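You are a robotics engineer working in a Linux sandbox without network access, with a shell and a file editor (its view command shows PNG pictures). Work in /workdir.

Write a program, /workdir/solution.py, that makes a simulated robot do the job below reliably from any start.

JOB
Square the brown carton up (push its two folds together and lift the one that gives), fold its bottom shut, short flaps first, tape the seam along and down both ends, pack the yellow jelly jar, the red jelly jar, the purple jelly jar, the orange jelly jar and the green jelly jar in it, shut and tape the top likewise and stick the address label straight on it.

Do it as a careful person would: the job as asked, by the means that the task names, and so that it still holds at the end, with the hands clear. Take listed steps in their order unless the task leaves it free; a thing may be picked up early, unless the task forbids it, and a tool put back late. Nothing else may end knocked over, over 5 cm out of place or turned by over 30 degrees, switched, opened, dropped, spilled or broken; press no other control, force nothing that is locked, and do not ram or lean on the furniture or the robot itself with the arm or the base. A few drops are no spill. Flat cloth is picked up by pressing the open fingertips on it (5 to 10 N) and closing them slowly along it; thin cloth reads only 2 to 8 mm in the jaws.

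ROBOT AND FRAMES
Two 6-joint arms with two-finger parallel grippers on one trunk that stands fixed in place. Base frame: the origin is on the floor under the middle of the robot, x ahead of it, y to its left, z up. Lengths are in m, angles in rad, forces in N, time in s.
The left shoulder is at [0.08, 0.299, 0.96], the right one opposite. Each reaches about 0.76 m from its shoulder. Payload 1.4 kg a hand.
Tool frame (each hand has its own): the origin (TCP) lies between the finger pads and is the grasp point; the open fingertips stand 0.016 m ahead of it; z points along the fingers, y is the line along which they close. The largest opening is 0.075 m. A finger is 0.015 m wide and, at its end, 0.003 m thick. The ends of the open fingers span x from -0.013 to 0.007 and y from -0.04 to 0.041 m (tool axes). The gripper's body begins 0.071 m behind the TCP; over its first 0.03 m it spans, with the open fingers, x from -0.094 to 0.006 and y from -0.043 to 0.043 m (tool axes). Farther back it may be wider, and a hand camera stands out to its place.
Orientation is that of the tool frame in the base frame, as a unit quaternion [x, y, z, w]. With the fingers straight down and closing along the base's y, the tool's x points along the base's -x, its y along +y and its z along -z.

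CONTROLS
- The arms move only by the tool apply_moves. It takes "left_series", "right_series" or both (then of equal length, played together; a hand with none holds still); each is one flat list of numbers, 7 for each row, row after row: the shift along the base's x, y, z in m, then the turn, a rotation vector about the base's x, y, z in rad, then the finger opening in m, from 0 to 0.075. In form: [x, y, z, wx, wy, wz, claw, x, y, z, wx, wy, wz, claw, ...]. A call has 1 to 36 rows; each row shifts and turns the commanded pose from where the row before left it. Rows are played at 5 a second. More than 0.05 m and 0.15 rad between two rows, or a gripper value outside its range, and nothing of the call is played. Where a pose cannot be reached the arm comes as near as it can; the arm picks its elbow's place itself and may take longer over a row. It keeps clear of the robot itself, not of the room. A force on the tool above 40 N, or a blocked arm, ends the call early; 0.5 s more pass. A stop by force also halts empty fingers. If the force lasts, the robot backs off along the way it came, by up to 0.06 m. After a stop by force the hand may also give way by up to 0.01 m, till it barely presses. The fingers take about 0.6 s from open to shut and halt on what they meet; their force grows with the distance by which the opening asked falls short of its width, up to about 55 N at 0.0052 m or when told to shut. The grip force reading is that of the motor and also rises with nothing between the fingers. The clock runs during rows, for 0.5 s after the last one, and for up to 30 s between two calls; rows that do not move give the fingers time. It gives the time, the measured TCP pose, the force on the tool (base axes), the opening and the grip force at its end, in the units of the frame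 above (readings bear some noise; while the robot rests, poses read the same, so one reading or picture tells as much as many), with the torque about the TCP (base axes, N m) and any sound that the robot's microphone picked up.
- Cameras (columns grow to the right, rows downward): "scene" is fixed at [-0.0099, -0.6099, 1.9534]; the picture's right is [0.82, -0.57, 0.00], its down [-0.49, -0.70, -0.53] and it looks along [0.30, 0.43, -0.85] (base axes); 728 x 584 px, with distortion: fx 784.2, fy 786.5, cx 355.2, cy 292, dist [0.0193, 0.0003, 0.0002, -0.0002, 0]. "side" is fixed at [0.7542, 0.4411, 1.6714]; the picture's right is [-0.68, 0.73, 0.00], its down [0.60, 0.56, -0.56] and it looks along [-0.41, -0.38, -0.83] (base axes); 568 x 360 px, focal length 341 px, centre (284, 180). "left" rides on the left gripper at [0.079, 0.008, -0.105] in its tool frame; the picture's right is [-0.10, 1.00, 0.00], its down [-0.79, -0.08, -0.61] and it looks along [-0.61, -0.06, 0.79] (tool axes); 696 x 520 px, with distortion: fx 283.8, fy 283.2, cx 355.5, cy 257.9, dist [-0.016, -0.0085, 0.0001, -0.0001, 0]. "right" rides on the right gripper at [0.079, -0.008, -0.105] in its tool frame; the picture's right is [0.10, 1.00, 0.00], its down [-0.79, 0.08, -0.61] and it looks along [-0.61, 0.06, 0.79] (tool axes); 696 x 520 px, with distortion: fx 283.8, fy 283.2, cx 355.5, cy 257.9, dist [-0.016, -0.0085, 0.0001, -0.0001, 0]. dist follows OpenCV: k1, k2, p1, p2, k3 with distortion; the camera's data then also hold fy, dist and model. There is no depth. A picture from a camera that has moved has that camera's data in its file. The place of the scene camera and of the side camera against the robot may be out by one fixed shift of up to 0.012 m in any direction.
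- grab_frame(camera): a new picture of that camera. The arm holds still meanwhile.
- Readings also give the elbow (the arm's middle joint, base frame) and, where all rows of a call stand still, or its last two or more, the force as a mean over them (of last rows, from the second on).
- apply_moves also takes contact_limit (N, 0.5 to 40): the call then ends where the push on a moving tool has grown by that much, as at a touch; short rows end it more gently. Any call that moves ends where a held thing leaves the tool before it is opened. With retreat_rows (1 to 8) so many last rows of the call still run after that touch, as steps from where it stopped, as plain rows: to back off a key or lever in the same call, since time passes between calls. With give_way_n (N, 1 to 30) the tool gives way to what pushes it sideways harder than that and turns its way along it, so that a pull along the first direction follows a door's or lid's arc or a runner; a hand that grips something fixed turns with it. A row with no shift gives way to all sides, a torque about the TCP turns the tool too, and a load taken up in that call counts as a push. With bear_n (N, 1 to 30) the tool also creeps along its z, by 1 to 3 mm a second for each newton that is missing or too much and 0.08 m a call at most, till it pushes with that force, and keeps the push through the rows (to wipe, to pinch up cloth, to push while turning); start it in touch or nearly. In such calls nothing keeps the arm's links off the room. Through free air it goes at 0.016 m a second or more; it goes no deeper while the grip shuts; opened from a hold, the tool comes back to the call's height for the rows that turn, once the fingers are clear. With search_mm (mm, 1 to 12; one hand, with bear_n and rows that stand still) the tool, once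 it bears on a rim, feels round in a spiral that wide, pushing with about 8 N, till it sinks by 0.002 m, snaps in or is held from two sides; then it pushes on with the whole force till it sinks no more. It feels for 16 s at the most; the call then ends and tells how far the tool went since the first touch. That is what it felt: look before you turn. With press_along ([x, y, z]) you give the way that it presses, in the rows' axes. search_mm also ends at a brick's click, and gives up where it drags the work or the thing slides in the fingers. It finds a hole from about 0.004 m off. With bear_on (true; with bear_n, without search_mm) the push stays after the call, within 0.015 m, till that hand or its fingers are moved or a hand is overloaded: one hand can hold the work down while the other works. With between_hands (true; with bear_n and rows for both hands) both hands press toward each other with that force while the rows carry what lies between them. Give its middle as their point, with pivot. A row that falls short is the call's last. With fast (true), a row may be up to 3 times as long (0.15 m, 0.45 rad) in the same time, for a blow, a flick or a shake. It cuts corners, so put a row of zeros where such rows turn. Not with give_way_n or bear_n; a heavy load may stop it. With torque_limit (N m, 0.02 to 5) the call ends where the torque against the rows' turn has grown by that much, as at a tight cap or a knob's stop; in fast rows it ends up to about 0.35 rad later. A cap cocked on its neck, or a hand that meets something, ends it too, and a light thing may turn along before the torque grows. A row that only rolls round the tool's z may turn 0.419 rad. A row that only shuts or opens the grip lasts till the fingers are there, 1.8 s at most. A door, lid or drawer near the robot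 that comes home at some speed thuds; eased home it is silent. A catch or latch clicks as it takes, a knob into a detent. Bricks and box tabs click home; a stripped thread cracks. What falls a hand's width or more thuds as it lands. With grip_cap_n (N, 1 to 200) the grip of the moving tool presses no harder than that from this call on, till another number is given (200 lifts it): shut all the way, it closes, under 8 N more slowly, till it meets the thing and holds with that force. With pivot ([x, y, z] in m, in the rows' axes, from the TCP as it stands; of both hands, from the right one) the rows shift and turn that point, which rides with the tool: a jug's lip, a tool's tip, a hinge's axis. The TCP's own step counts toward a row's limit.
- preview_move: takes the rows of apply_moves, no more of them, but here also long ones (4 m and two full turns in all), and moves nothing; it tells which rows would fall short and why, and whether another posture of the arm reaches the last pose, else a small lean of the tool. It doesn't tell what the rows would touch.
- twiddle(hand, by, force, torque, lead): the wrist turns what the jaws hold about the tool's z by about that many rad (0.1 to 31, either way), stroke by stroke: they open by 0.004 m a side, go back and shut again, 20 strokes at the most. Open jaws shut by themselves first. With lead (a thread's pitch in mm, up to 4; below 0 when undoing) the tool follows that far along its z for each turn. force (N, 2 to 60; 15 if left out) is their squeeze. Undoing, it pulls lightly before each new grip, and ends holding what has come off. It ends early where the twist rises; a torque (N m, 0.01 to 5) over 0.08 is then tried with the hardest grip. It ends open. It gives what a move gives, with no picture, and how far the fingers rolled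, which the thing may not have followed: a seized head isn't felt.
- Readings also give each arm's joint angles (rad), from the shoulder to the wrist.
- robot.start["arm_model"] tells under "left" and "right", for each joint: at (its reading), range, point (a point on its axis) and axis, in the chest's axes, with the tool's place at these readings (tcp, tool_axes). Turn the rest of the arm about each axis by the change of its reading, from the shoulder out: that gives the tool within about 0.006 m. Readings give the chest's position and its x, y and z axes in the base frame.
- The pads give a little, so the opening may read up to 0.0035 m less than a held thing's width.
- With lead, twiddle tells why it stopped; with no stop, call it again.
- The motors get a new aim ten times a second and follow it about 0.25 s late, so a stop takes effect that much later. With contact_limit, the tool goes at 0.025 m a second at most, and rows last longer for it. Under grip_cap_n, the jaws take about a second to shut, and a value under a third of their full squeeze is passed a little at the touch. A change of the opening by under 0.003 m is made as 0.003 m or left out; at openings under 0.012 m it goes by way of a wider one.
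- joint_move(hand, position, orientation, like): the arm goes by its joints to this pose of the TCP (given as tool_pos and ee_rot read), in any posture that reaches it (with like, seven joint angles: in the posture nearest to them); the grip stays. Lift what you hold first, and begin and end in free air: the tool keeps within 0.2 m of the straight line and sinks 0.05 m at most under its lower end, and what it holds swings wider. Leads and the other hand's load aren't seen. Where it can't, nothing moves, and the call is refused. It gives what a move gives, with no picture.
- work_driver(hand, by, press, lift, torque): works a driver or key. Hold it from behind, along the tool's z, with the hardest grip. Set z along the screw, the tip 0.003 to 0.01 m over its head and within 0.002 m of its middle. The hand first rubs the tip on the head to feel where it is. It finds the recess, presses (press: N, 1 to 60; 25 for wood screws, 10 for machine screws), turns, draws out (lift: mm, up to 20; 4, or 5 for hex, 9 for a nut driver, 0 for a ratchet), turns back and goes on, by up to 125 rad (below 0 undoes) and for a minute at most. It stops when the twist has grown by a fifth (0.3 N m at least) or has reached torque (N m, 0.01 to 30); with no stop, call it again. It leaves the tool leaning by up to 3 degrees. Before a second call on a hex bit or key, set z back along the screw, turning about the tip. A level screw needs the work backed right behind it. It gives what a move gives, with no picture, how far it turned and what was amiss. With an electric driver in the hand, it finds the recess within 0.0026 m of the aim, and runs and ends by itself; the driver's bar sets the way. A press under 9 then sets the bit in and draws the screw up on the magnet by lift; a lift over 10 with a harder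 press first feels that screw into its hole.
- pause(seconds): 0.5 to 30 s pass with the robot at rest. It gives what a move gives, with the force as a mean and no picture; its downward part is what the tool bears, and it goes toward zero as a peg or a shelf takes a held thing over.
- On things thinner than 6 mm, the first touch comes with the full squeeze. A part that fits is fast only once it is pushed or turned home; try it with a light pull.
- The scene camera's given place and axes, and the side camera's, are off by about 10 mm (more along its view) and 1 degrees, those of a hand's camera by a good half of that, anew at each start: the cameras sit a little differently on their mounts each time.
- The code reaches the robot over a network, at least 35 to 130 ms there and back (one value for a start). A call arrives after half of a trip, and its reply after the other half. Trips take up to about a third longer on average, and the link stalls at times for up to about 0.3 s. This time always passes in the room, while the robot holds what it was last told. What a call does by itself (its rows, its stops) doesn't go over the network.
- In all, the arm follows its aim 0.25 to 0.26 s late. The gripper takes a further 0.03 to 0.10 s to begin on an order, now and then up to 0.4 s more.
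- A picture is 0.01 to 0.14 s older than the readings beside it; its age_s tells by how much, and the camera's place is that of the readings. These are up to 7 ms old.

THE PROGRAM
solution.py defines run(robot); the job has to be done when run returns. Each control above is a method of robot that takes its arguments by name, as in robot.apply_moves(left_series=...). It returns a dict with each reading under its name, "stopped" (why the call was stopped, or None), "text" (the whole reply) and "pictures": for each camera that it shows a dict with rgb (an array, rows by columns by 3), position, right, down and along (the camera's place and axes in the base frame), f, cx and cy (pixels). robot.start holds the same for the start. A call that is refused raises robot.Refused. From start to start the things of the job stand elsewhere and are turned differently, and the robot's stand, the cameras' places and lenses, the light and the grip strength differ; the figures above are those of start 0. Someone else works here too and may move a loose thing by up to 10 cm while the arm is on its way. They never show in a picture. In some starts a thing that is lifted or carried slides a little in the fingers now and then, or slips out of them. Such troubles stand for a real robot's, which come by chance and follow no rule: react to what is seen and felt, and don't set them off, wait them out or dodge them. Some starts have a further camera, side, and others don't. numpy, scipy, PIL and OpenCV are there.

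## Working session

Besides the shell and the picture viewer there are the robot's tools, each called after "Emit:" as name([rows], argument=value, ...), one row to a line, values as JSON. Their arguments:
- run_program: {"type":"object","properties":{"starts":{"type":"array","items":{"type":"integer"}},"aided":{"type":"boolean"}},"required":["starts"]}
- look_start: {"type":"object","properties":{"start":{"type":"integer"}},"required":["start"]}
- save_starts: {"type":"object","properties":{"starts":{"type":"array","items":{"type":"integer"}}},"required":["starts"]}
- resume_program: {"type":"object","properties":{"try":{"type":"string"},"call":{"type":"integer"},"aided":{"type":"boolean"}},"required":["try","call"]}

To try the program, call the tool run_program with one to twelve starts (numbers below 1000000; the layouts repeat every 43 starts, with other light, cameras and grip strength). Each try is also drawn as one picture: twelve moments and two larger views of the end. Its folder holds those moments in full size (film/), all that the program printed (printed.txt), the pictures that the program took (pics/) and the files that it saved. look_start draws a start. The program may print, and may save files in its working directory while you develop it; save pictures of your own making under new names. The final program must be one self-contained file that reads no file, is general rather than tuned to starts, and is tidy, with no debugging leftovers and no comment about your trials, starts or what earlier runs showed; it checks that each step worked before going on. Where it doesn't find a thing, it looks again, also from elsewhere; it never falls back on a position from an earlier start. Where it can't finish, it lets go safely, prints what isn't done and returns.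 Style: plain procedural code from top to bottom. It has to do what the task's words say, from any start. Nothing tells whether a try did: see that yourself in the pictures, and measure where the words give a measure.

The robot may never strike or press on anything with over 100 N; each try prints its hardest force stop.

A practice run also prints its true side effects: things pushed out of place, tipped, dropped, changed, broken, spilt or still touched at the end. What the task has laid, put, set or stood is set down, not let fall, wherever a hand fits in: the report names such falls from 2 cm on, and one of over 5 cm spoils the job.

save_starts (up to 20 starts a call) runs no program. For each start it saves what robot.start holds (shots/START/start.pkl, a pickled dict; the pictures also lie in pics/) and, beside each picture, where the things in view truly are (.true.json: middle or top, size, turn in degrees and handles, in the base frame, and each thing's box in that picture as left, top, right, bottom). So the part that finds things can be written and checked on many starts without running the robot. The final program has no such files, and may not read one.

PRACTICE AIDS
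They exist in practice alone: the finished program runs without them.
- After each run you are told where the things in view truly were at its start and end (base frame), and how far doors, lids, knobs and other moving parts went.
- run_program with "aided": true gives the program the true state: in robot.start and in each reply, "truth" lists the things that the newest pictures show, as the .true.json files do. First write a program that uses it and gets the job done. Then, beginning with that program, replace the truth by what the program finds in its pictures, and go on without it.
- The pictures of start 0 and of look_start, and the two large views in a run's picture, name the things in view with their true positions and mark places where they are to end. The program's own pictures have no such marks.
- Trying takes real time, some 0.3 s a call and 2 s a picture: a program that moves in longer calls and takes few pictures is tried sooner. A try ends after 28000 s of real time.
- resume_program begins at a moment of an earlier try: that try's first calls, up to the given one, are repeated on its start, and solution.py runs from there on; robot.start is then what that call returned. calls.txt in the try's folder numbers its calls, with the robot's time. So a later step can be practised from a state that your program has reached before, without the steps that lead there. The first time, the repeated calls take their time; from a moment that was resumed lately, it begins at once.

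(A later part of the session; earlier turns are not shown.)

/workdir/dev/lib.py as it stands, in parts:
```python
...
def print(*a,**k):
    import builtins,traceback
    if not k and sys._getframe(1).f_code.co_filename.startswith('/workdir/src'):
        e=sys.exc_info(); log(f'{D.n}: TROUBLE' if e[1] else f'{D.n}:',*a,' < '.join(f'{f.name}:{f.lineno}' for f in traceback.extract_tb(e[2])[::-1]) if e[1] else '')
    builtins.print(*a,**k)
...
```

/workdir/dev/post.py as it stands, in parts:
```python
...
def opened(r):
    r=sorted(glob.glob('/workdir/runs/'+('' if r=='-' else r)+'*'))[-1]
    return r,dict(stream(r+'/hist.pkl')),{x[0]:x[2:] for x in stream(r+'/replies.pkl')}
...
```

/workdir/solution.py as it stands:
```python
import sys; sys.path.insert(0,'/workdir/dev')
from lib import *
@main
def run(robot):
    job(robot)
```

```bash
cd /workdir; cat dev/post.py; python3 dev/post.py 123_start0 166 180; python3 dev/post.py 123_start17 148 168; python3 dev/post.py 123_start5 120 133
```

```text
"post.py RUN(e.g. 105_start17 or - for newest) from to : tips in the carton's frame (mm), miss from aim, forces, truth per call"
import sys; sys.path.insert(0,'/workdir/dev')
from lib import *
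def stream(f):
    f=open(f,'rb')
    try:
        while 1: yield pickle.load(f)
    except EOFError: pass
def opened(r):
    r=sorted(glob.glob('/workdir/runs/'+('' if r=='-' else r)+'*'))[-1]
    return r,dict(stream(r+'/hist.pkl')),{x[0]:x[2:] for x in stream(r+'/replies.pkl')}
def state(H,P,n):
    vars(S).update(pickle.loads(H[n])); S.reply=P[max(k for k in P if k<=n)][0]
if __name__=='__main__':
    r,H,P=opened(sys.argv[1]); last={}
    for n in range(int(sys.argv[2]),int(sys.argv[3])+1):
        if n not in P or n not in H: continue
        state(H,P,n); o=f"{n} {P[n][1] if len(P[n])>1 else ''} "; b=ground(S.box) if S.box.stance == LYING and not os.environ.get('B') else S.box
        for h in HANDS:
            p,R=where(h); t=tip_in(b,h); a=(S.aim[h][0]+S.aim[h][1]@TIP-b.middle)@b.axes
            if h not in last or np.linalg.norm(p-last[h])>0.0007: o+=f"{h[0].upper()}{(t*1e3).round().astype(int)} e{((t-a)*1e3).round().astype(int)} r{np.degrees(np.linalg.norm(rotvec(R@S.aim[h][1].T))):.0f} F{(force(h)@b.axes).round().astype(int)} o{opening(h)*1e3:.0f} "
            last[h]=p
        print(' '.join((o+'| '+terr(S.box)+' '+tsum()+(' STOP' if S.reply['stopped'] else '')+' '+str(S.reply.get('heard',''))).split()).replace('[ ','['))
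168 travel L[-4 -31 -13] e[0 -3 -8] r1 F[-1 2 3] o75 R[121 79 64] e[-1 -2 0] r0 F[2 -3 -1] o40 | err[-1 2 2] y0.4 s1 t90 bb-5 lb102 rb101 rw87
169 pinch_flap R[77 79 45] e[2 -1 -1] r0 F[4 -1 1] o40 | err[-1 2 2] y0.4 s1 t90 bb-5 lb102 rb101 rw87
170 close L[-4 -31 -13] e[0 -3 -8] r1 F[-1 0 3] o75 | err[1 2 2] y-0.6 s1 t90 bb-3 fb-2 lb102 rb101 rw87
171 turn_far_fla R[77 61 44] e[0 1 1] r0 F[-1 3 4] o3 | err[1 2 2] y-0.6 s1 t90 bb19 fb-2 lb102 rb101 rw87
172 turn_far_fla R[77 45 35] e[0 1 1] r1 F[1 2 2] o3 | err[1 2 2] y-0.6 s1 t90 bb42 lb102 rb101 rw87
173 ease L[-5 -29 -3] e[-1 -1 2] r0 F[-2 -2 1] o75 R[77 46 35] e[1 1 1] r0 F[1 1 2] o3 | err[-1 0 2] y0.4 s1 t90 bb42 lb94 rb93 rw87
174 fold_long_fl L[-1 -68 97] e[-1 0 -3] r0 F[0 0 -1] o75 | err[-1 0 2] y0.4 s1 t90 bb42 lb84 rb88 rw88
175 travel L[2 -105 61] e[2 -1 1] r0 F[0 -1 -1] o0 | err[-1 0 2] y0.4 s1 t90 bb42 lb84 rb88 rw87
176 fold L[2 -81 59] e[2 -4 -1] r1 F[0 -1 -1] o0 R[78 45 34] e[1 1 0] r0 F[1 1 3] o3 | err[-1 0 2] y0.4 s1 t90 bb42 lb84 rb88 rw87
177 fold L[1 -62 57] e[1 -6 0] r1 F[1 -10 4] o0 R[78 47 34] e[2 3 0] r1 F[0 7 1] o3 | err[-1 -3 2] y1.4 s0 t90 bb43 fb13 lb84 rb88 rw88
178 fold L[1 -62 27] e[1 -26 -19] r6 F[-1 -7 5] o0 R[80 51 33] e[3 6 -1] r2 F[1 7 4] o3 | err[-2 -9 2] y2.4 s-0 t90 bb44 fb16 ft-2 lb85 rb88 rw89
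179 fold L[-1 -62 2] e[-1 -40 -26] r10 F[-1 -6 7] o0 R[81 53 34] e[4 9 0] r2 F[2 6 0] o3 | err[-4 -16 2] y4.4 s-0 t90 bb44 fb7 ft-5 lb85 rb88 rw89
180 ease L[0 -60 3] e[0 -39 -24] r9 F[-1 -6 -1] o0 | err[-4 -17 1] y4.4 s-0 t90 bb44 fb6 ft-3 lb85 rb88 rw89
149 travel L[-8 -33 -16] e[-1 -4 -11] r1 F[0 0 1] o74 R[125 81 61] e[1 -1 -2] r1 F[2 -2 -1] o40 | err[7 1 2] y0.1 s-0 t90 ft3 lb106 rb105 rw87
150 pinch_flap R[78 81 46] e[2 0 0] r0 F[1 -1 -2] o40 | err[7 1 2] y0.1 s-0 t90 ft3 lb106 rb105 rw87
151 close | err[6 1 2] y0.1 s-0 t90 bb-5 ft2 lb106 rb105 rw87
152 turn_far_fla R[78 64 44] e[0 2 0] r0 F[0 2 2] o3 | err[6 1 2] y0.1 s-0 t90 bb18 ft2 lb106 rb104 rw87
153 turn_far_fla R[78 47 36] e[0 2 1] r0 F[0 -1 1] o3 | err[4 1 1] y1.1 s-0 t90 bb42 ft2 lb106 rb104 rw87
154 ease L[-7 -30 -7] e[0 -1 -2] r1 F[-1 0 1] o75 R[79 48 36] e[0 3 1] r1 F[-2 1 2] o3 | err[4 -1 2] y1.1 s-0 t90 bb42 lb99 rb99 rw87
155 fold_long_fl L[-1 -67 97] e[-1 1 -3] r0 F[0 0 -2] o75 R[79 47 35] e[0 2 0] r1 F[-1 1 2] o3 | err[4 -1 2] y1.1 s-0 t90 bb42 lb83 rb88 rw87
156 travel L[3 -105 59] e[3 0 -1] r1 F[1 1 1] o0 | err[4 -1 2] y1.1 s-0 t90 bb42 lb83 rb88 rw87
157 fold L[2 -81 57] e[2 -3 -3] r0 F[0 -3 0] o0 | err[5 -2 2] y1.1 s-0 t90 bb42 lb83 rb88 rw87
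158 fold L[3 -64 56] e[3 -7 -1] r1 F[1 -11 2] o0 R[81 50 35] e[2 5 -1] r2 F[0 9 3] o3 | err[4 -5 2] y2.1 s-1 t90 bb42 fb13 lb84 rb88 rw88
159 fold L[4 -43 43] e[4 -7 -3] r1 F[1 -6 5] o0 R[80 51 35] e[2 6 0] r2 F[-2 6 1] o3 | err[2 -6 2] y3.1 s-2 t90 bb43 fb38 lb86 rb87 rw90
160 fold L[5 -28 24] e[5 -6 -3] r1 F[1 -3 6] o0 R[80 51 35] e[1 5 0] r2 F[0 4 2] o3 | err[2 -6 2] y3.1 s-2 t90 bb43 fb66 lb88 rb88 rw89
161 fold L[6 -22 5] e[6 -7 0] r2 F[0 -4 10] o0 R[80 50 34] e[1 5 -1] r2 F[0 0 2] o3 | err[2 -7 2] y3.1 s-2 t90 bb43 fb90 lb90 rb90 rw89
162 fold R[80 50 35] e[1 5 0] r2 F[-2 1 0] o3 | err[2 -7 2] y3.1 s-2 t90 bb43 fb90 lb90 rb90 rw89
163 settle L[6 -22 5] e[6 -7 0] r2 F[1 -4 14] o0 | err[2 -7 2] y3.1 s-2 t90 bb43 fb90 lb90 rb90 rw89
164 settle L[6 -21 5] e[6 -6 0] r1 F[3 -5 16] o0 | err[2 -7 2] y3.1 s-2 t90 bb43 fb90 lb90 rb90 rw89
165 settle L[5 -20 5] e[5 -5 0] r2 F[2 -6 16] o0 | err[2 -8 2] y3.1 s-2 t90 bb43 fb90 lb90 rb90 rw89
166 settle L[4 -19 4] e[4 -4 -1] r2 F[3 -5 18] o0 | err[2 -9 2] y3.1 s-2 t90 bb43 fb90 lb90 rb90 rw89
167 settle L[4 -18 5] e[4 -3 0] r2 F[3 -5 15] o0 R[80 51 35] e[2 6 0] r2 F[-1 3 0] o3 | err[2 -11 2] y3.1 s-2 t90 bb43 fb90 ft-2 lb90 rb90 rw89
168 turn_far_fla L[5 -16 5] e[5 -1 0] r1 F[2 -7 15] o0 R[81 51 30] e[1 5 -1] r1 F[3 2 2] o3 | err[3 -12 2] y3.1 s-2 t90 bb51 fb90 ft-4 lb90 rb90 rw89
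121 travel L[-57 -87 99] e[-1 0 0] r1 F[0 -2 -2] o40 R[13 76 55] e[0 -1 7] r1 F[0 0 4] o2 | err[1 2 0] y0.6 s1 t90 fb-2 lb51
122 pinch_flap L[-55 -80 53] e[0 0 3] r1 F[1 1 1] o40 | err[1 2 0] y0.6 s1 t90 fb-2 lb51
123 settle L[-56 -80 48] e[-1 -1 -2] r0 F[0 -3 -1] o40 | err[1 2 0] y0.6 s1 t90 fb-2 lb51
124 close L[-56 -81 48] e[-1 -2 -2] r1 F[0 0 1] o3 R[13 76 55] e[0 0 7] r1 F[1 0 3] o2 | err[1 1 0] y0.6 s1 t90 fb-8 lb51
125 ease R[13 77 54] e[0 0 7] r1 F[0 1 2] o2 | err[1 1 0] y0.6 s1 t90 fb-8 lb51
126 let_go_of_fl R[14 77 52] e[1 0 4] r1 F[-1 1 1] o20 | err[-4 2 0] y0.6 s5 t89 bb-3 fb-8 lb51
127 let_go_of_fl R[53 78 81] e[-2 2 -2] r0 F[-2 1 0] o20 | err[-4 2 0] y0.6 s5 t89 bb-3 fb-8 lb51
132 travel L[-52 -77 48] e[2 2 -2] r1 F[0 -1 0] o2 R[172 111 134] e[0 0 0] r0 F[0 1 1] o0 | err[-7 -7 -1] y0.2 s-1 t86 bb-5 fb-5 lb50 rw83 STOP
133 ease | err[-7 -7 -1] y0.2 s-1 t86 bb-5 fb-5 lb50 rw83
```

```bash
cd /workdir; ls runs/123_start0/my runs/123_start0/film | tr '\n' ' ' | sed 's/[^ ]*pkl //g'; cat z.sh; sed -n 166,180p runs/123_start0/calls.txt | cut -c1-150
```

```text
runs/123_start0/film: 00_0s.png 01_26s.png 02_83s.png 03_107s.png 04_124s.png 05_152s.png 06_212s.png 07_250s.png 08_294s.png 09_364s.png 10_429s.png 11_456s.png  runs/123_start0/my: 003_left.png 004_right.png 007_left.png 008_right.png 011_left.png 012_right.png 015_left.png 016_right.png 019_left.png 020_right.png 023_left.png 024_right.png 027_left.png 028_right.png 031_left.png 032_right.png 035_left.png 036_right.png 040_scene.png 043_left.png 044_scene.png 060_left.png 061_right.png 062_scene.png 070_left.png 071_right.png 072_scene.png 084_left.png 085_right.png 086_scene.png 089_right.png 090_scene.png 102_left.png 103_right.png 104_scene.png 115_left.png 116_right.png 117_scene.png 127_left.png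 128_right.png 129_scene.png 147_left.png 148_right.png 149_scene.png 165_left.png 166_right.png 167_scene.png 189_left.png 190_right.png 191_scene.png 199_left.png 200_right.png 201_scene.png 202_left.png 203_right.png 204_scene.png 214_left.png 215_right.png 216_scene.png 225_left.png 226_right.png 227_scene.png 228_left.png 229_right.png 230_scene.png #!/bin/bash
# z.sh scale file:l,t,r,b ...   (files in newest run's my/, or run/file)
R=$(ls -d /workdir/runs/* | sort -V | tail -1); python3 - $R "$@" <<'P'
import sys,glob
from PIL import Image,ImageDraw
R=sys.argv[1]; sc=float(sys.argv[2]); ims=[]
for a in sys.argv[3:]:
    f,_,b=a.partition(':')
    fs=sorted(glob.glob('/workdir/runs/'+f.split('/')[0]+'*/my/'+f.split('/')[1]+'*.png') if '/' in f else glob.glob(R+'/my/'+f+'*.png'))
    for f in fs:
        im=Image.open(f)
        if b: im=im.crop(tuple(map(int,b.split(','))))
        im=im.resize((int(im.width*sc),int(im.height*sc)),Image.LANCZOS); ImageDraw.Draw(im).text((2,2),f.split('/')[-1],fill='yellow'); ims.append(im)
x=y=h=0; pos=[]
for im in ims:
    if x and x+im.width>1500: x=0; y+=h; h=0
    pos.append((x,y)); x+=im.width; h=max(h,im.height)
o=Image.new('RGB',(max(p[0]+i.width for p,i in zip(pos,ims)),y+h))
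for p,im in zip(pos,ims): o.paste(im,p)
o.save('/workdir/v/m.png')
P
166 293.1 s grab_frame
167 293.6 s grab_frame
168 299.1 s apply_moves
169 300.5 s apply_moves
170 301.9 s apply_moves
171 303.7 s apply_moves
172 305.5 s apply_moves
173 306.7 s apply_moves
174 309.4 s apply_moves
175 312.9 s apply_moves
176 314.3 s apply_moves
177 315.7 s apply_moves
178 317.1 s apply_moves
179 318.5 s apply_moves
180 319.9 s apply_moves
```

```bash
cd /workdir; python3 dev/post.py 123_start5 268 338 | cut -c1-170; python3 - <<'E'
import sys; sys.path.insert(0,'dev')
from post import *
r,H,P=opened('123_start5'); print(P[283][0]['text'][:1500])
E
```

```text
268 settle L[-61 -1 6] e[4 0 -2] r1 F[2 -1 17] o36 R[71 22 6] e[-1 -2 1] r0 F[1 -1 14] o0 | err[-3 -1 0] y-0.0 s-1 t90 bb90 fb90 lb90 rb90 rw89
269 settle L[-62 -1 5] e[3 0 -2] r1 F[3 -1 16] o36 | err[-3 -1 0] y-0.0 s-1 t90 bb90 fb90 lb90 rb90 rw89
270 ease R[66 23 11] e[-6 -1 6] r2 F[1 0 3] o0 | err[-3 -1 0] y-0.0 s-1 t90 bb87 fb90 lb90 rb90 rw89
271 fold_long_fl R[112 42 61] e[0 -2 -5] r1 F[1 -2 -2] o0 | err[-3 -1 0] y-0.0 s-1 t90 bb85 fb90 lb90 rb90 rw89
276 travel R[228 180 -106] e[-3 0 3] r1 F[-2 3 0] o55 | err[-4 4 0] y1.8 s-1 t90 bb85 fb90 lb90 rb90
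280 take_gun R[208 206 -157] e[3 -1 2] r0 F[2 -1 0] o55 | err[-4 4 0] y1.8 s-1 t90 bb85 fb90 lb90 rb90
281 settle R[204 208 -160] e[0 0 0] r0 F[2 -3 0] o55 | err[-4 4 0] y1.8 s-1 t90 bb85 fb90 lb90 rb90
282 close | err[-4 4 0] y1.8 s-1 t90 bb85 fb90 lb90 rb90
283 take_gun L[-62 0 13] e[2 3 6] r1 F[0 0 4] o36 R[188 229 -52] e[-1 1 1] r0 F[0 0 0] o0 | err[-5 2 0] y1.8 s-1 t90 bb81 fb86 lb90 rb89 STOP
284 ease | err[-5 2 0] y1.8 s-1 t90 bb81 fb86 lb90 rb89
285 back_off R[188 229 -53] e[0 0 0] r0 F[0 0 0] o15 | err[-5 2 0] y1.8 s-1 t90 bb80 fb86 lb90 rb89
286 back_off R[204 209 0] e[0 0 0] r0 F[-1 2 0] o15 | err[-5 2 0] y1.8 s-1 t90 bb80 fb86 lb90 rb89
288 travel R[318 19 79] e[-1 0 1] r0 F[-2 2 1] o74 | err[-5 2 0] y1.8 s-1 t90 bb80 fb85 lb90 rb89 rw89
293 travel R[453 126 26] e[0 -1 1] r0 F[0 0 0] o74 | err[-6 1 0] y-0.3 s1 t90 bb80 fb84 lb90 rb89 rw89
296 travel R[296 196 115] e[3 1 -1] r1 F[0 1 1] o74 | err[-6 1 0] y-0.3 s1 t90 bb79 fb84 lb89 rb89 rw89
299 travel R[246 70 27] e[4 1 -1] r1 F[1 3 0] o74 | err[-6 1 0] y-0.3 s1 t90 bb79 fb84 lb89 rb89 rw89
302 travel L[-62 -2 14] e[2 3 7] r1 F[1 1 4] o36 R[154 54 45] e[4 1 0] r1 F[3 -4 -2] o74 | err[-6 1 0] y-0.3 s1 t90 bb79 fb84 lb89 rb89 rw89
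305 travel R[155 157 91] e[2 1 -4] r1 F[-1 2 1] o74 | err[-6 1 0] y-0.3 s1 t90 bb79 fb84 lb89 rb89 rw89
308 travel R[262 105 3] e[-2 -1 -2] r1 F[-3 2 1] o74 | err[-6 1 0] y-0.3 s1 t90 bb79 fb84 lb89 rb89 rw89
311 travel R[319 31 74] e[0 0 -4] r1 F[-1 0 -1] o74 | err[-6 1 0] y-0.3 s1 t90 bb78 fb83 lb89 rb89 rw89
314 travel L[-62 -2 15] e[2 2 8] r1 F[1 0 3] o36 R[239 196 -103] e[-1 -1 4] r1 F[-1 -1 2] o54 | err[-6 1 0] y-0.3 s1 t90 bb78 fb83 lb89 rb89
318 take_gun R[218 218 -159] e[2 -1 1] r0 F[1 -1 1] o54 | err[-6 1 0] y-0.3 s1 t90 bb78 fb83 lb89 rb89
319 settle R[215 223 -158] e[-1 3 2] r1 F[-1 2 0] o54 | err[-6 1 0] y-0.3 s1 t90 bb78 fb83 lb89 rb89
320 settle R[216 221 -159] e[0 2 1] r1 F[0 0 1] o54 | err[-6 1 0] y-0.3 s1 t90 bb78 fb83 lb89 rb89
321 settle R[218 219 -160] e[1 -1 0] r0 F[0 -1 1] o54 | err[-6 1 0] y-0.3 s1 t90 bb78 fb83 lb89 rb89
322 settle R[217 219 -161] e[0 -1 -1] r0 F[1 -1 0] o54 | err[-6 1 0] y-0.3 s1 t90 bb78 fb83 lb89 rb89
323 close L[-62 -2 16] e[2 3 8] r2 F[1 -1 4] o36 | err[-6 1 0] y-0.3 s1 t90 bb78 fb83 lb89 rb89
324 take_gun R[217 217 -78] e[2 -3 -7] r1 F[0 1 -6] o22 | err[-5 0 0] y-0.3 s1 t90 bb78 fb83 lb89 rb89
325 travel R[280 11 147] e[3 0 -3] r1 F[1 2 -6] o22 | err[-5 0 0] y-0.3 s1 t90 bb78 fb82 lb89 rb89
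326 hover R[270 10 107] e[2 -1 -1] r1 F[-2 -2 -2] o22 | err[-5 0 0] y-0.3 s1 t90 bb78 fb82 lb89 rb89
331 tape_end_wal R[258 9 104] e[3 -2 -4] r1 F[2 -1 -7] o22 | err[-4 1 0] y-0.2 s1 t90 bb78 fb82 lb89 rb89
332 settle R[255 11 107] e[0 0 -1] r0 F[1 -1 -5] o22 | err[-4 1 0] y-0.2 s1 t90 bb78 fb82 lb89 rb89
333 settle R[254 11 107] e[-1 0 -1] r0 F[0 0 -4] o22 | err[-4 1 0] y-0.2 s1 t90 bb78 fb82 lb89 rb89
334 roll R[240 12 106] e[3 1 -1] r2 F[5 3 -6] o22 | err[-4 1 0] y-0.2 s1 t90 bb78 fb82 lb89 rb89
335 roll L[-55 0 18] e[9 5 11] r3 F[-3 0 4] o36 R[240 13 121] e[-3 2 1] r1 F[4 1 -5] o22 | err[3 -2 0] y-1.2 s2 t90 bb76 fb81 lb89 rb89 rw88 rip
336 roll R[242 13 147] e[-1 2 0] r0 F[0 1 -6] o22 | err[4 -1 0] y-1.2 s2 t90 bb75 fb81 lb89 rb89 rw88
337 roll L[-63 1 20] e[1 6 12] r3 F[0 -2 4] o36 R[214 14 166] e[2 3 9] r2 F[2 1 -2] o22 | err[15 -4 0] y-3.2 s2 t90 bb74 fb79 lb89 rb89 rw88
338 roll R[224 9 128] e[5 -2 -27] r10 F[0 0 -3] o22 | err[15 -4 0] y-3.2 s2 t90 bb74 fb79 lb89 rb89 rw88
time_s: 502.0
left_tool_pos: [0.4475, 0.079, 0.9427]
left_ee_rot: [0.844, 0.529, 0.046, 0.068]
left_ft_force: [-0.1, 0.0, 3.5]
left_torque: [-0.01, 0.05, 0.01]
left_opening: 0.0363
left_gripper_force: 1.4
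left_joint angles: [0.628, 0.56, 0.0, 1.265, 1.154, 1.606, -1.396]
left_elbow: [0.1899, 0.2061, 1.1839]
right_tool_pos: [0.5378, -0.2531, 0.8868]
right_ee_rot: [-0.178, 0.915, 0.017, 0.362]
right_ft_force: [0.5, 0.1, -0.1]
right_torque: [0.01, 0.02, 0.01]
right_opening: 0.0
right_gripper_force: 36.8
right_joint angles: [0.086, 0.4, 0.0, 1.862, 0.143, 1.464, -0.26]
right_elbow: [0.182, -0.29, 1.2031]
right joints allow a turn about the tool's z of: [2.269, -1.745]
chest position: [-0.0, 0.0001, 0.9601]
chest axes: [[1.0, 0.0, 0.0001], [0.0, 1.0, 0.0], [-0.0001, 0.0, 1.0]]
stopped in row 6 (right hand): the held thing left the tool; the commanded pose is now the measured one
```

```bash
cd /workdir; cat > dev/prof.py <<'E'
import sys; sys.path.insert(0,'/workdir/dev')
from post import *
from collections import defaultdict
r,H,P=opened(sys.argv[1]); L_=[l.split() for l in open(r+'/calls.txt') if l[0].isdigit()]
t=defaultdict(lambda:[0,0]); last=0
for n,s,_,name,*_r in L_:
    n=int(n); s=float(s)
    if n>int(sys.argv[2]): break
    k=P[n][1] if n in P and name=='apply_moves' else name
    t[k][0]+=s-last; t[k][1]+=1; last=s
print(' '.join(f'{k}:{v[0]:.0f}/{v[1]}' for k,v in sorted(t.items(),key=lambda x:-x[1][0])))
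E
python3 dev/prof.py 123_start17 280; sed -n 36,70p runs/123_start17/calls.txt | awk '{printf "%s %s %s; ",$1,$2,substr($4,1,2)}'; cat src/m_turn.py src/n_jars.py src/o_label.py
```

```text
travel:141/22 fold:59/38 roll:41/22 apply_moves:41/3 settle:34/32 pause:29/25 calibrate:26/9 grab_frame:23/62 open_carton:20/8 ease:14/9 stand_up:13/5 pin_lip:10/4 steady:10/4 let_go_of_fl:9/6 take_gun:7/2 turn_far_fla:6/4 close:6/4 unfold:6/3 hand_over:5/3 tape_end_wal:5/2 straddle_sho:5/3 fold_long_fl:5/2 pinch_flap:3/2 hover:2/2 square_up:2/1 lift_off:1/1 bend_left_fl:1/1 tape_left_ha:1/1
36 42.4 gr; 37 74.8 ap; 38 77.3 ap; 39 78.5 pa; 40 78.6 gr; 41 85.2 ap; 42 87.7 ap; 43 88.8 pa; 44 89.0 gr; 45 89.5 gr; 46 90.0 gr; 47 94.5 ap; 48 96.6 ap; 49 97.6 ap; 50 99.7 ap; 51 100.9 ap; 52 102.6 ap; 53 103.7 pa; 54 103.9 gr; 55 104.5 gr; 56 105.0 gr; 57 108.8 ap; 58 109.9 ap; 59 111.3 ap; 60 112.6 ap; 61 116.1 ap; 62 119.7 ap; 63 122.7 ap; 64 125.0 ap; 65 127.1 ap; 66 130.9 ap; 67 132.1 pa; 68 132.2 gr; 69 132.7 gr; 70 133.1 gr; 

# ---------------------------------------------------------------- turning the carton over

SQUEEZE = 7


def squeezing(centre, axes, gap=0.0, press=0.0):
    """Both hands' fingertips on the middles of the end walls of a carton that is placed like this."""
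    waypoints = {}
    for hand, lean, spin in ((LEFT, 80, 0), (RIGHT, 76, 270)):
        out, along = END[hand] * EX, vec(0, np.sin(rad(lean)), -np.cos(rad(lean)))
        R = tool_axes(along * np.cos(rad(40)) - out * np.sin(rad(40)), -out) @ rot_z(rad(spin))
        waypoints[hand] = on(frame(centre, axes), out * (HALF_LENGTH + CARD + 0.003 + gap), R, 0.0, -press * out)
    return waypoints


def tip_over():
    """Takes the carton between both hands and lays it down with its open end toward the robot."""
    def tipped(pitch, x, y, height, yaw, gap=0.0, press=SQUEEZE):
        return squeezing(vec(x, y, S.table + height), rot_z(rad(yaw)) @ rot_x(-rad(pitch)), gap, press)

    for hand, goal in squeezing(body(S.box) + 0.03 * EZ, S.box.axes, 0.04).items():
        travel(hand, goal)
    see_carton(0.005, 2)
    centre, axes, yaw = body(S.box), S.box.axes, S.box.yaw
    together(squeezing(centre, axes, 0.02), speed=0.1)
    settle(*HANDS)
    together(squeezing(centre, axes), *[squeezing(centre, axes, 0, SQUEEZE)] * 2, speed=0.04)
    x, y = 0.435, choose((0, -0.015, -0.03), lambda side: min(
        spare(h, [w], thing_boxes()) for h, w in tipped(90, 0.435, side, 0.078, -90, 0.02).items()), 0.3)[0]
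    together(tipped(0, *centre[:2], 0.18, yaw), tipped(22, 0.44, 0.02, 0.2, (yaw - 100) / 2), tipped(45, 0.44, y / 2, 0.2, -100),
             tipped(68, 0.43, y, 0.19, -92), tipped(90, x, y, 0.15, -90), tipped(90, x, y, 0.078, -90), speed=0.06)
    together(*[tipped(90, x, y, z, -90, gap, 0) for z, gap in ((0.078, 0), (0.078, 0.02), (0.16, 0.04))], speed=0.05)
    S.box = carton(x - WALL / 2, y, S.table, -90, 90, [0] * 4, LYING, 90)
    rest(*HANDS)
    see_carton(0.012, 6)


# ---------------------------------------------------------------- the jars

# For each hand, the places in the carton that it can fill: u, w, and the hand's heading and tilt there.
SLOTS = {LEFT: [(-0.075, -0.014, 0, -12), (0.075, -0.014, 180, -12), (0.0, -0.016, 0, -6)],
         RIGHT: [(0.039, 0.042, -100, -12), (-0.039, 0.042, -90, -12), (0.0, -0.042, 75, -12)]}
PACKING_TILT, FLOOR, TIGHT = -12, 2 * CARD, -0.5


def jar_grip(p, heading, tilt, claw=0.07):
    """From above the fingers hold the lid; from the side they reach farther round the jar."""
    R, height, short = pointing(heading, tilt), np.interp(tilt, (20, 60), (0.057, 0.047)), np.interp(tilt, (15, 45), (0.008, 0))
    return p + height * EZ - short * R[:, 2] + 0.003 * R[:, 0], R, claw, NO_PUSH


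def jar_heading(hand, name, p, tilt):
    """The hand's heading for a jar that stands at p, and how well it fits."""
    outward = np.degrees(np.arctan2(*(p - ARM_BASE[hand])[1::-1]))
    boxes = thing_boxes(name) + carton_boxes()

    return choose([outward + a * s for a in (0, 20, 40, 60, 75, 90, 100, 108) for s in (1, -1)],
                  lambda heading: spare(hand, [jar_grip(p, heading, tilt)], boxes, back=0.05), 0.7)


def holds_jar(hand):
    return holds(hand, 0.04, 0.053)


def take_jar(hand, name, tilt):
    def grip_on(jar):
        heading, fit = jar_heading(hand, name, jar.p, tilt)
        if fit < TIGHT:
            raise Trouble(f"the {name} jar cannot be gripped")
        return jar_grip(jar.p, heading, tilt)

    goal = approach(hand, name, grip_on, 0.07)
    move(hand, backed(goal, 0.03), speed=0.1)
    settle(hand, within=0.003)
    move(hand, goal, speed=0.06)
    settle(hand)
    close(hand)
    if not holds_jar(hand):
        raise Trouble(f"the {name} jar was missed")
    (place, R), p, axes = where(hand), S.things[name].p, goal[1] @ pointing(0, tilt).T
    hold(hand, name, p + axes[:, 1] * (axes[:, 1] @ (place - p)), axes)
    move(hand, *[bring(hand, held_pose(hand)[0] + z * EZ, axes) for z in (0.02, 0.06, 0.1)], speed=0.12)


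def carry_jar(hand, p, R):
    travel(hand, bring(hand, p, R))
    if not holds_jar(hand):
        raise Trouble("a jar slipped out of the hand")


def stand_jar(hand, spot):
    """Sets the jar down on the table."""
    tilt = np.degrees(np.arctan2(S.grip[hand].R[2, 0], -S.grip[hand].R[2, 2]))
    R = rot_z(rad(jar_heading(hand, S.grip[hand].name, spot, tilt)[0]))
    carry_jar(hand, spot + 0.1 * EZ, R)
    set_down(hand, spot, R, 0.07)
    move(hand, backed(S.aim[hand], 0.07), speed=0.1)


def hands_for(name):
    return sorted(HANDS, key=lambda hand: -SIDE[hand] * S.things[name].p[1])


def in_the_way(p):
    """Whether a jar there hinders opening the carton or turning it over."""
    swept = [box for skew in (2, OVERBEND) for box in lying(ground(S.box), skew).boxes] if S.box.skew < 10 else []
    return (p[0] < 0.58 and -0.23 < p[1] < 0.3) or (p[0] < 0.63 and abs(p[1]) < 0.2) or gaps(balls((*p + 0.03 * EZ, JAR_RADIUS)), swept)[0] < 0.03


def parking(hand, name):
    """The hand's tilt for moving the jar, a spot for it, and how well both fit."""
    def room(spot):
        return gaps(balls((*spot + 0.03 * EZ, JAR_RADIUS)), boxes)[0]

    p, boxes = S.things[name].p, thing_boxes(name) + carton_boxes()
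    tilt, fit = choose(range(0, 60, 4), lambda t: jar_heading(hand, name, p, t)[1], 0.7)
    spots = [vec(x, y * SIDE[hand], S.table) for x in (0.37, 0.395, 0.42, 0.445) for y in np.arange(0.25, 0.58, 0.02)]
    spots = sorted((s for s in spots if room(s) > 0.015 and not in_the_way(s)), key=lambda s: 0.1 * np.linalg.norm(s - p) - min(room(s), 0.05))
    spot, fit_there = choose(spots * int(fit > TIGHT), lambda s: min(jar_heading(hand, name, s, t)[1] for t in (tilt, PACKING_TILT)), 0.7)
    return tilt, spot, min(fit, fit_there)


def park_jar(name):
    """Stands the jar where it is out of the way and can be gripped for packing."""
    hand, fit = choose(hands_for(name), lambda h: parking(h, name)[2], 0.5)
    if fit < TIGHT:
        raise Trouble(f"the {name} jar cannot be moved")
    tilt, spot, _ = parking(hand, name)
    note("park", name, hand, tilt, spot, fit)
    take_jar(hand, name, tilt)
    stand_jar(hand, spot)
    rest(hand)


def packing_hand(name):
    """The hand that can grip the jar for packing and has a slot left, or None."""
    for hand in hands_for(name):
        if len(S.packed[hand]) < 3 and jar_heading(hand, name, S.things[name].p, PACKING_TILT)[1] > 0.5:
            return hand
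    return None


def clear_the_way():
    for name in sorted(JARS, key=lambda n: S.things[n].p[0]):
        if in_the_way(S.things[name].p) or not packing_hand(name):
            park_jar(name)


def pack_jar(name):
    """Lowers the jar into the carton, over the middle at first and then into its slot."""
    def over_slot(height, inward):
        place = vec(u, w, height - WALL - CARD) - inward * unit((u, 2 * w, 0))
        return S.box.middle + S.box.axes @ place, S.box.axes @ rot_z(rad(heading))

    if name not in S.things:
        seek(name)
    if not packing_hand(name):
        park_jar(name)
    hand = packing_hand(name)
    u, w, heading, tilt = SLOTS[hand][len(S.packed[hand])]
    take_jar(hand, name, tilt)
    carry_jar(hand, *over_slot(0.2, 0.02))
    see_carton(0.005, 2)
    way = [reachable(hand, bring(hand, *over_slot(*step))) for step in ((0.2, 0.02), (0.15, 0.02), (0.11, 0.015), (0.085, 0.005), (0.05, 0.002))]
    for stretch in (way[:2], way[2:4], way[4:]):
        move(hand, *stretch, speed=0.08)
        settle(hand, within=0.003, most=3)
        note("in", miss(hand)[:3] * 1000, herr(name, *held_pose(hand)), terr(S.box))
        if not holds_jar(hand) or np.linalg.norm(miss(hand)[:3]) > 0.012:
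            raise Trouble(f"the {name} jar does not go in")
    set_down(hand, *over_slot(FLOOR, 0), 0.056)
    S.packed[hand].append(name)
    del S.things[name]
    move(hand, *[(p, R, 0.056, NO_PUSH) for p, R, _, _ in way[::-1][:-1]], speed=0.12)
    rest(hand)


# ---------------------------------------------------------------- the label

LABEL_YAW, LABEL_LANE, FAR_END, FREE_LENGTH = -166, -0.027, -0.057, 0.1


def turn_for_label():
    """Pushes the near wall by its left end, so that the carton turns till the left hand can lay the label along it."""
    see_carton(0.005, 2)
    for _ in range(3):
        pivot = S.box.middle + 0.085 * S.box.axes[:, 0]
        if S.box.yaw > LABEL_YAW + 9:
            push_carton(vec(-0.085, -HALF_WIDTH - CARD, -0.03), EY, pivot + rot_z(rad(LABEL_YAW - S.box.yaw)) @ (S.box.middle - pivot), LABEL_YAW)


def whiteness(p, R):
    """How much of the label's shape looks white there."""
    return colour_layer([look(camera) for camera in CAMERAS], p + patch(-0.045, 0.045, -0.03, 0.03)[None] @ R.T, "white").mean()


def label_grip(label):
    """Open jaws over and under the end that stands out from the feeder."""
    def at_tilt(tilt):
        return on(frame(label.p, label.R), (0.014 - LABEL_HALF[0], 0, 0), pointing(0, tilt, -90), 0.03)

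    return at_tilt(choose((62, 56, 68, 50), lambda tilt: spare(LEFT, [at_tilt(tilt)], back=0.08))[0])


def take_label():
    goal = approach(LEFT, LABEL, label_grip, 0.08)
    label = S.things[LABEL]
    move(LEFT, (goal[0] - 0.03 * label.R[:, 0], *goal[1:]), speed=0.06)
    settle(LEFT)
    move(LEFT, goal, speed=0.04)
    settle(LEFT)
    close(LEFT)
    move(LEFT, *[pose(LEFT, goal[0] + label.R @ by) for by in ((-0.01, 0, 0.015), (-0.03, 0, 0.055), (-0.05, 0, 0.115))], speed=0.035)
    travel(LEFT, laying(34, 0.05))
    if whiteness(label.p, label.R) > 0.35:
        raise Trouble("the label stayed on the feeder")
    hold(LEFT, LABEL, *where(LEFT))
    S.things["feeder"] = label


def laying(slope, up=0.0):
    """The left hand, which holds the label at this slope with its far end on the carton."""
    a = rad(slope)
    return at(FAR_END + FREE_LENGTH * np.cos(a), LABEL_LANE, 0.004 + up + FREE_LENGTH * np.sin(a), pointing(180, 68, -90))


def lay_label():
    """The left hand lays the label down from its far end; the right one holds it there while the left draws off, then wipes it on."""
    def wiper(along, up=0.0, press=0):
        return at(FAR_END + along, LABEL_LANE, 0.006 + up, R, 0.0, (0, 0, -press))

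    see_carton(0.004, 1)
    travel(LEFT, laying(34, 0.03), speed=0.1)
    settle(LEFT)
    move(LEFT, *[laying(slope) for slope in (34, 25, 15, 6)], speed=0.04)
    settle(LEFT)
    R, _ = choose([pointing(h, t, r) for t in (35, 25, 45) for h in (230, 215, 245) for r in (0, 90, -90)],
                  lambda R: spare(RIGHT, [at(FAR_END + s, LABEL_LANE, z, R) for s, z in ((0.02, 0.04), (0.05, 0.006))], (), other_arm(RIGHT)))
    note("wiper", _, [(t.get("centre"), t.get("yaw"), t.get("tilt")) for t in truth(LABEL)])
    travel(RIGHT, wiper(0.015, 0.04))
    settle(RIGHT)
    move(RIGHT, wiper(0.015), wiper(0.015, 0, 6), wiper(0.05, 0, 6), wiper(0.05, 0, 11), speed=0.04)
    unhold(LEFT)
    move(LEFT, *[pose(LEFT, claw=0.012)] * 3)
    back, place = S.box.axes[:, 0], S.aim[LEFT][0]
    move(LEFT, pose(LEFT, place + 0.035 * back), pose(LEFT, place + 0.04 * back + 0.04 * EZ), speed=0.03)
    rest(LEFT)
    move(RIGHT, wiper(0.05, 0, 5), wiper(0.108, 0, 5), wiper(0.108), wiper(0.108, 0.05), speed=0.04)
    rest(RIGHT)
    see_carton(0.004, 1)
    note("label", truth(LABEL), [t.get("yaw") for t in truth("brown carton")])
    if whiteness(S.box.middle + S.box.axes @ (0, LABEL_LANE, CARD), S.box.axes) < 0.4:
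        raise Trouble("the label is not on the carton")
```

```bash
cd /workdir; cat dev/dry.py | head -80; /usr/bin/time -v python3 dev/dry.py 2>&1 | grep -E 'Maximum res|Elapsed|User time|DONE|FAIL'; free -m
```

```text
"dry run of solution.py on a kinematic stand-in: catches reach problems and typos"
import sys,os,pickle,glob,shutil,re
os.makedirs('/tmp/dry/my',exist_ok=True); os.chdir('/tmp/dry'); [os.remove(f) for f in glob.glob('*.*')]
sys.path.insert(0,'/workdir/dev'); import lib; from lib import *
class Fake:
    class Refused(Exception): pass
    def __init__(s,n):
        s.start=pickle.load(open(f'/workdir/shots/{n}/start.pkl','rb')); s.r=dict(s.start); s.t=0; s.pics=s.start['pictures']; s.r.pop('pictures'); s.r['truth']=[]; s.r['stopped']=None; s.r['heard']='rip snap'
    def sync(s):
        for h in HANDS:
            p,R=S.command[h]; q=inverse(h,p,R)[0]
            if S.aim[h][3].any() or S.load[h][0]: q=q-torques(h,q,S.aim[h][3])/STIFFNESS
            k=SIDE[h]; p,R=forward(h,q)
            s.r[h+'_joint angles']=[-k*q[0],q[1],0,q[2],q[3],k*q[4]+np.pi/2,-k*q[5]]; s.r[h+'_tool_pos']=p.tolist(); s.r[h+'_ee_rot']=Rotation.from_matrix(R).as_quat().tolist(); s.r[h+'_opening']=S.aim[h][2]; S.joints[h]=q
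        S.reply=s.r
    def apply_moves(s,**k): s.r['time_s']+=0.5+max(len(v) for n,v in k.items() if 'series' in n)/35; return s.r
    def joint_move(s,**k): return s.r
    def pause(s,**k): return s.r
    def grab_frame(s,camera): return {**s.r,'pictures':{camera:s.pics[camera]}}
F=Fake(os.environ.get("START",17)); _p=lib._play; W={}
def _play(rows,**k):
    fn=[f.function for f in inspect.stack(0)[2:] if f.function not in('move','move_both','push_with','shift','settle','play')][0]
    for h,v in rows.items():
        for i in list(range(0,len(v),3))+[len(v)-1]:
            o=rows[OTHER[h]][i] if OTHER[h] in rows else S.aim[OTHER[h]]; g=pose_balls(h,v[i])
            m=W.setdefault((fn,h[0]),[9]*4)
            for j,x in enumerate((reserve(h,*v[i][:2]),gaps(g,ROBOT_BOXES).min(),gaps(g,[],pose_balls(OTHER[h],o)).min(),gaps(g,thing_boxes()+(carton_boxes() if os.environ.get('CB') else [])).min())): m[j]=min(m[j],x)
    r=_p(rows,**k); F.sync(); return r
lib._play=_play; _i=lib.init
def init(*a,**k): _i(*a,**k); F.sync()
lib.init=init
lib._call=lambda name,**a: getattr(F,name)(**a)
lib.call=lib._call; lib.S.swaying=False; lib.snap=lambda:None
lib.follow_carton=lambda v,b,*a:(b,0.7+b.skew*1e-3); _pin=lib.pin_lip; lib.pin_lip=lambda *a:_pin(*a) or True
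lib.see_carton=lambda *a,**k:0; lib.see_thing=lambda *a,**k:True; lib.whiteness=lambda p,R:float(p[2]>0.83); lib.holds=lambda h,a,b:S.aim[h][2]<0.01 and (b>0.01 or sys._getframe(2).f_code.co_name not in ("busy","fold_shut") or S.box.under<45)
def report(): return ' '.join(f"{f}.{h}[{'r%.2f '%m[0]*int(m[0]<0.15)}{'R%.0f '%(m[1]*1e3)*int(m[1]<0)}{'O%.0f '%(m[2]*1e3)*int(m[2]<0)}{'B%.0f'%(m[3]*1e3)*int(m[3]<0.003)}]" for (f,h),m in W.items() if m[0]<0.15 or min(m[1:3])<0 or m[3]<0.003)
if __name__=='__main__':
    g={}; exec(open(sys.argv[1] if len(sys.argv)>1 else '/workdir/solution.py').read(),g); g['run'](F)
    t=open('log.txt').read() if os.path.exists('log.txt') else ''
    print(t if os.environ.get('V') else '\n'.join([l for l in t.split('\n') if '!' in l or 'FAIL' in l or l[:3]=='end'][-6:])); print(report())
               total        used        free      shared  buff/cache   available
Mem:            3984         381        3488          13         341        3602
Swap:              0           0           0
```

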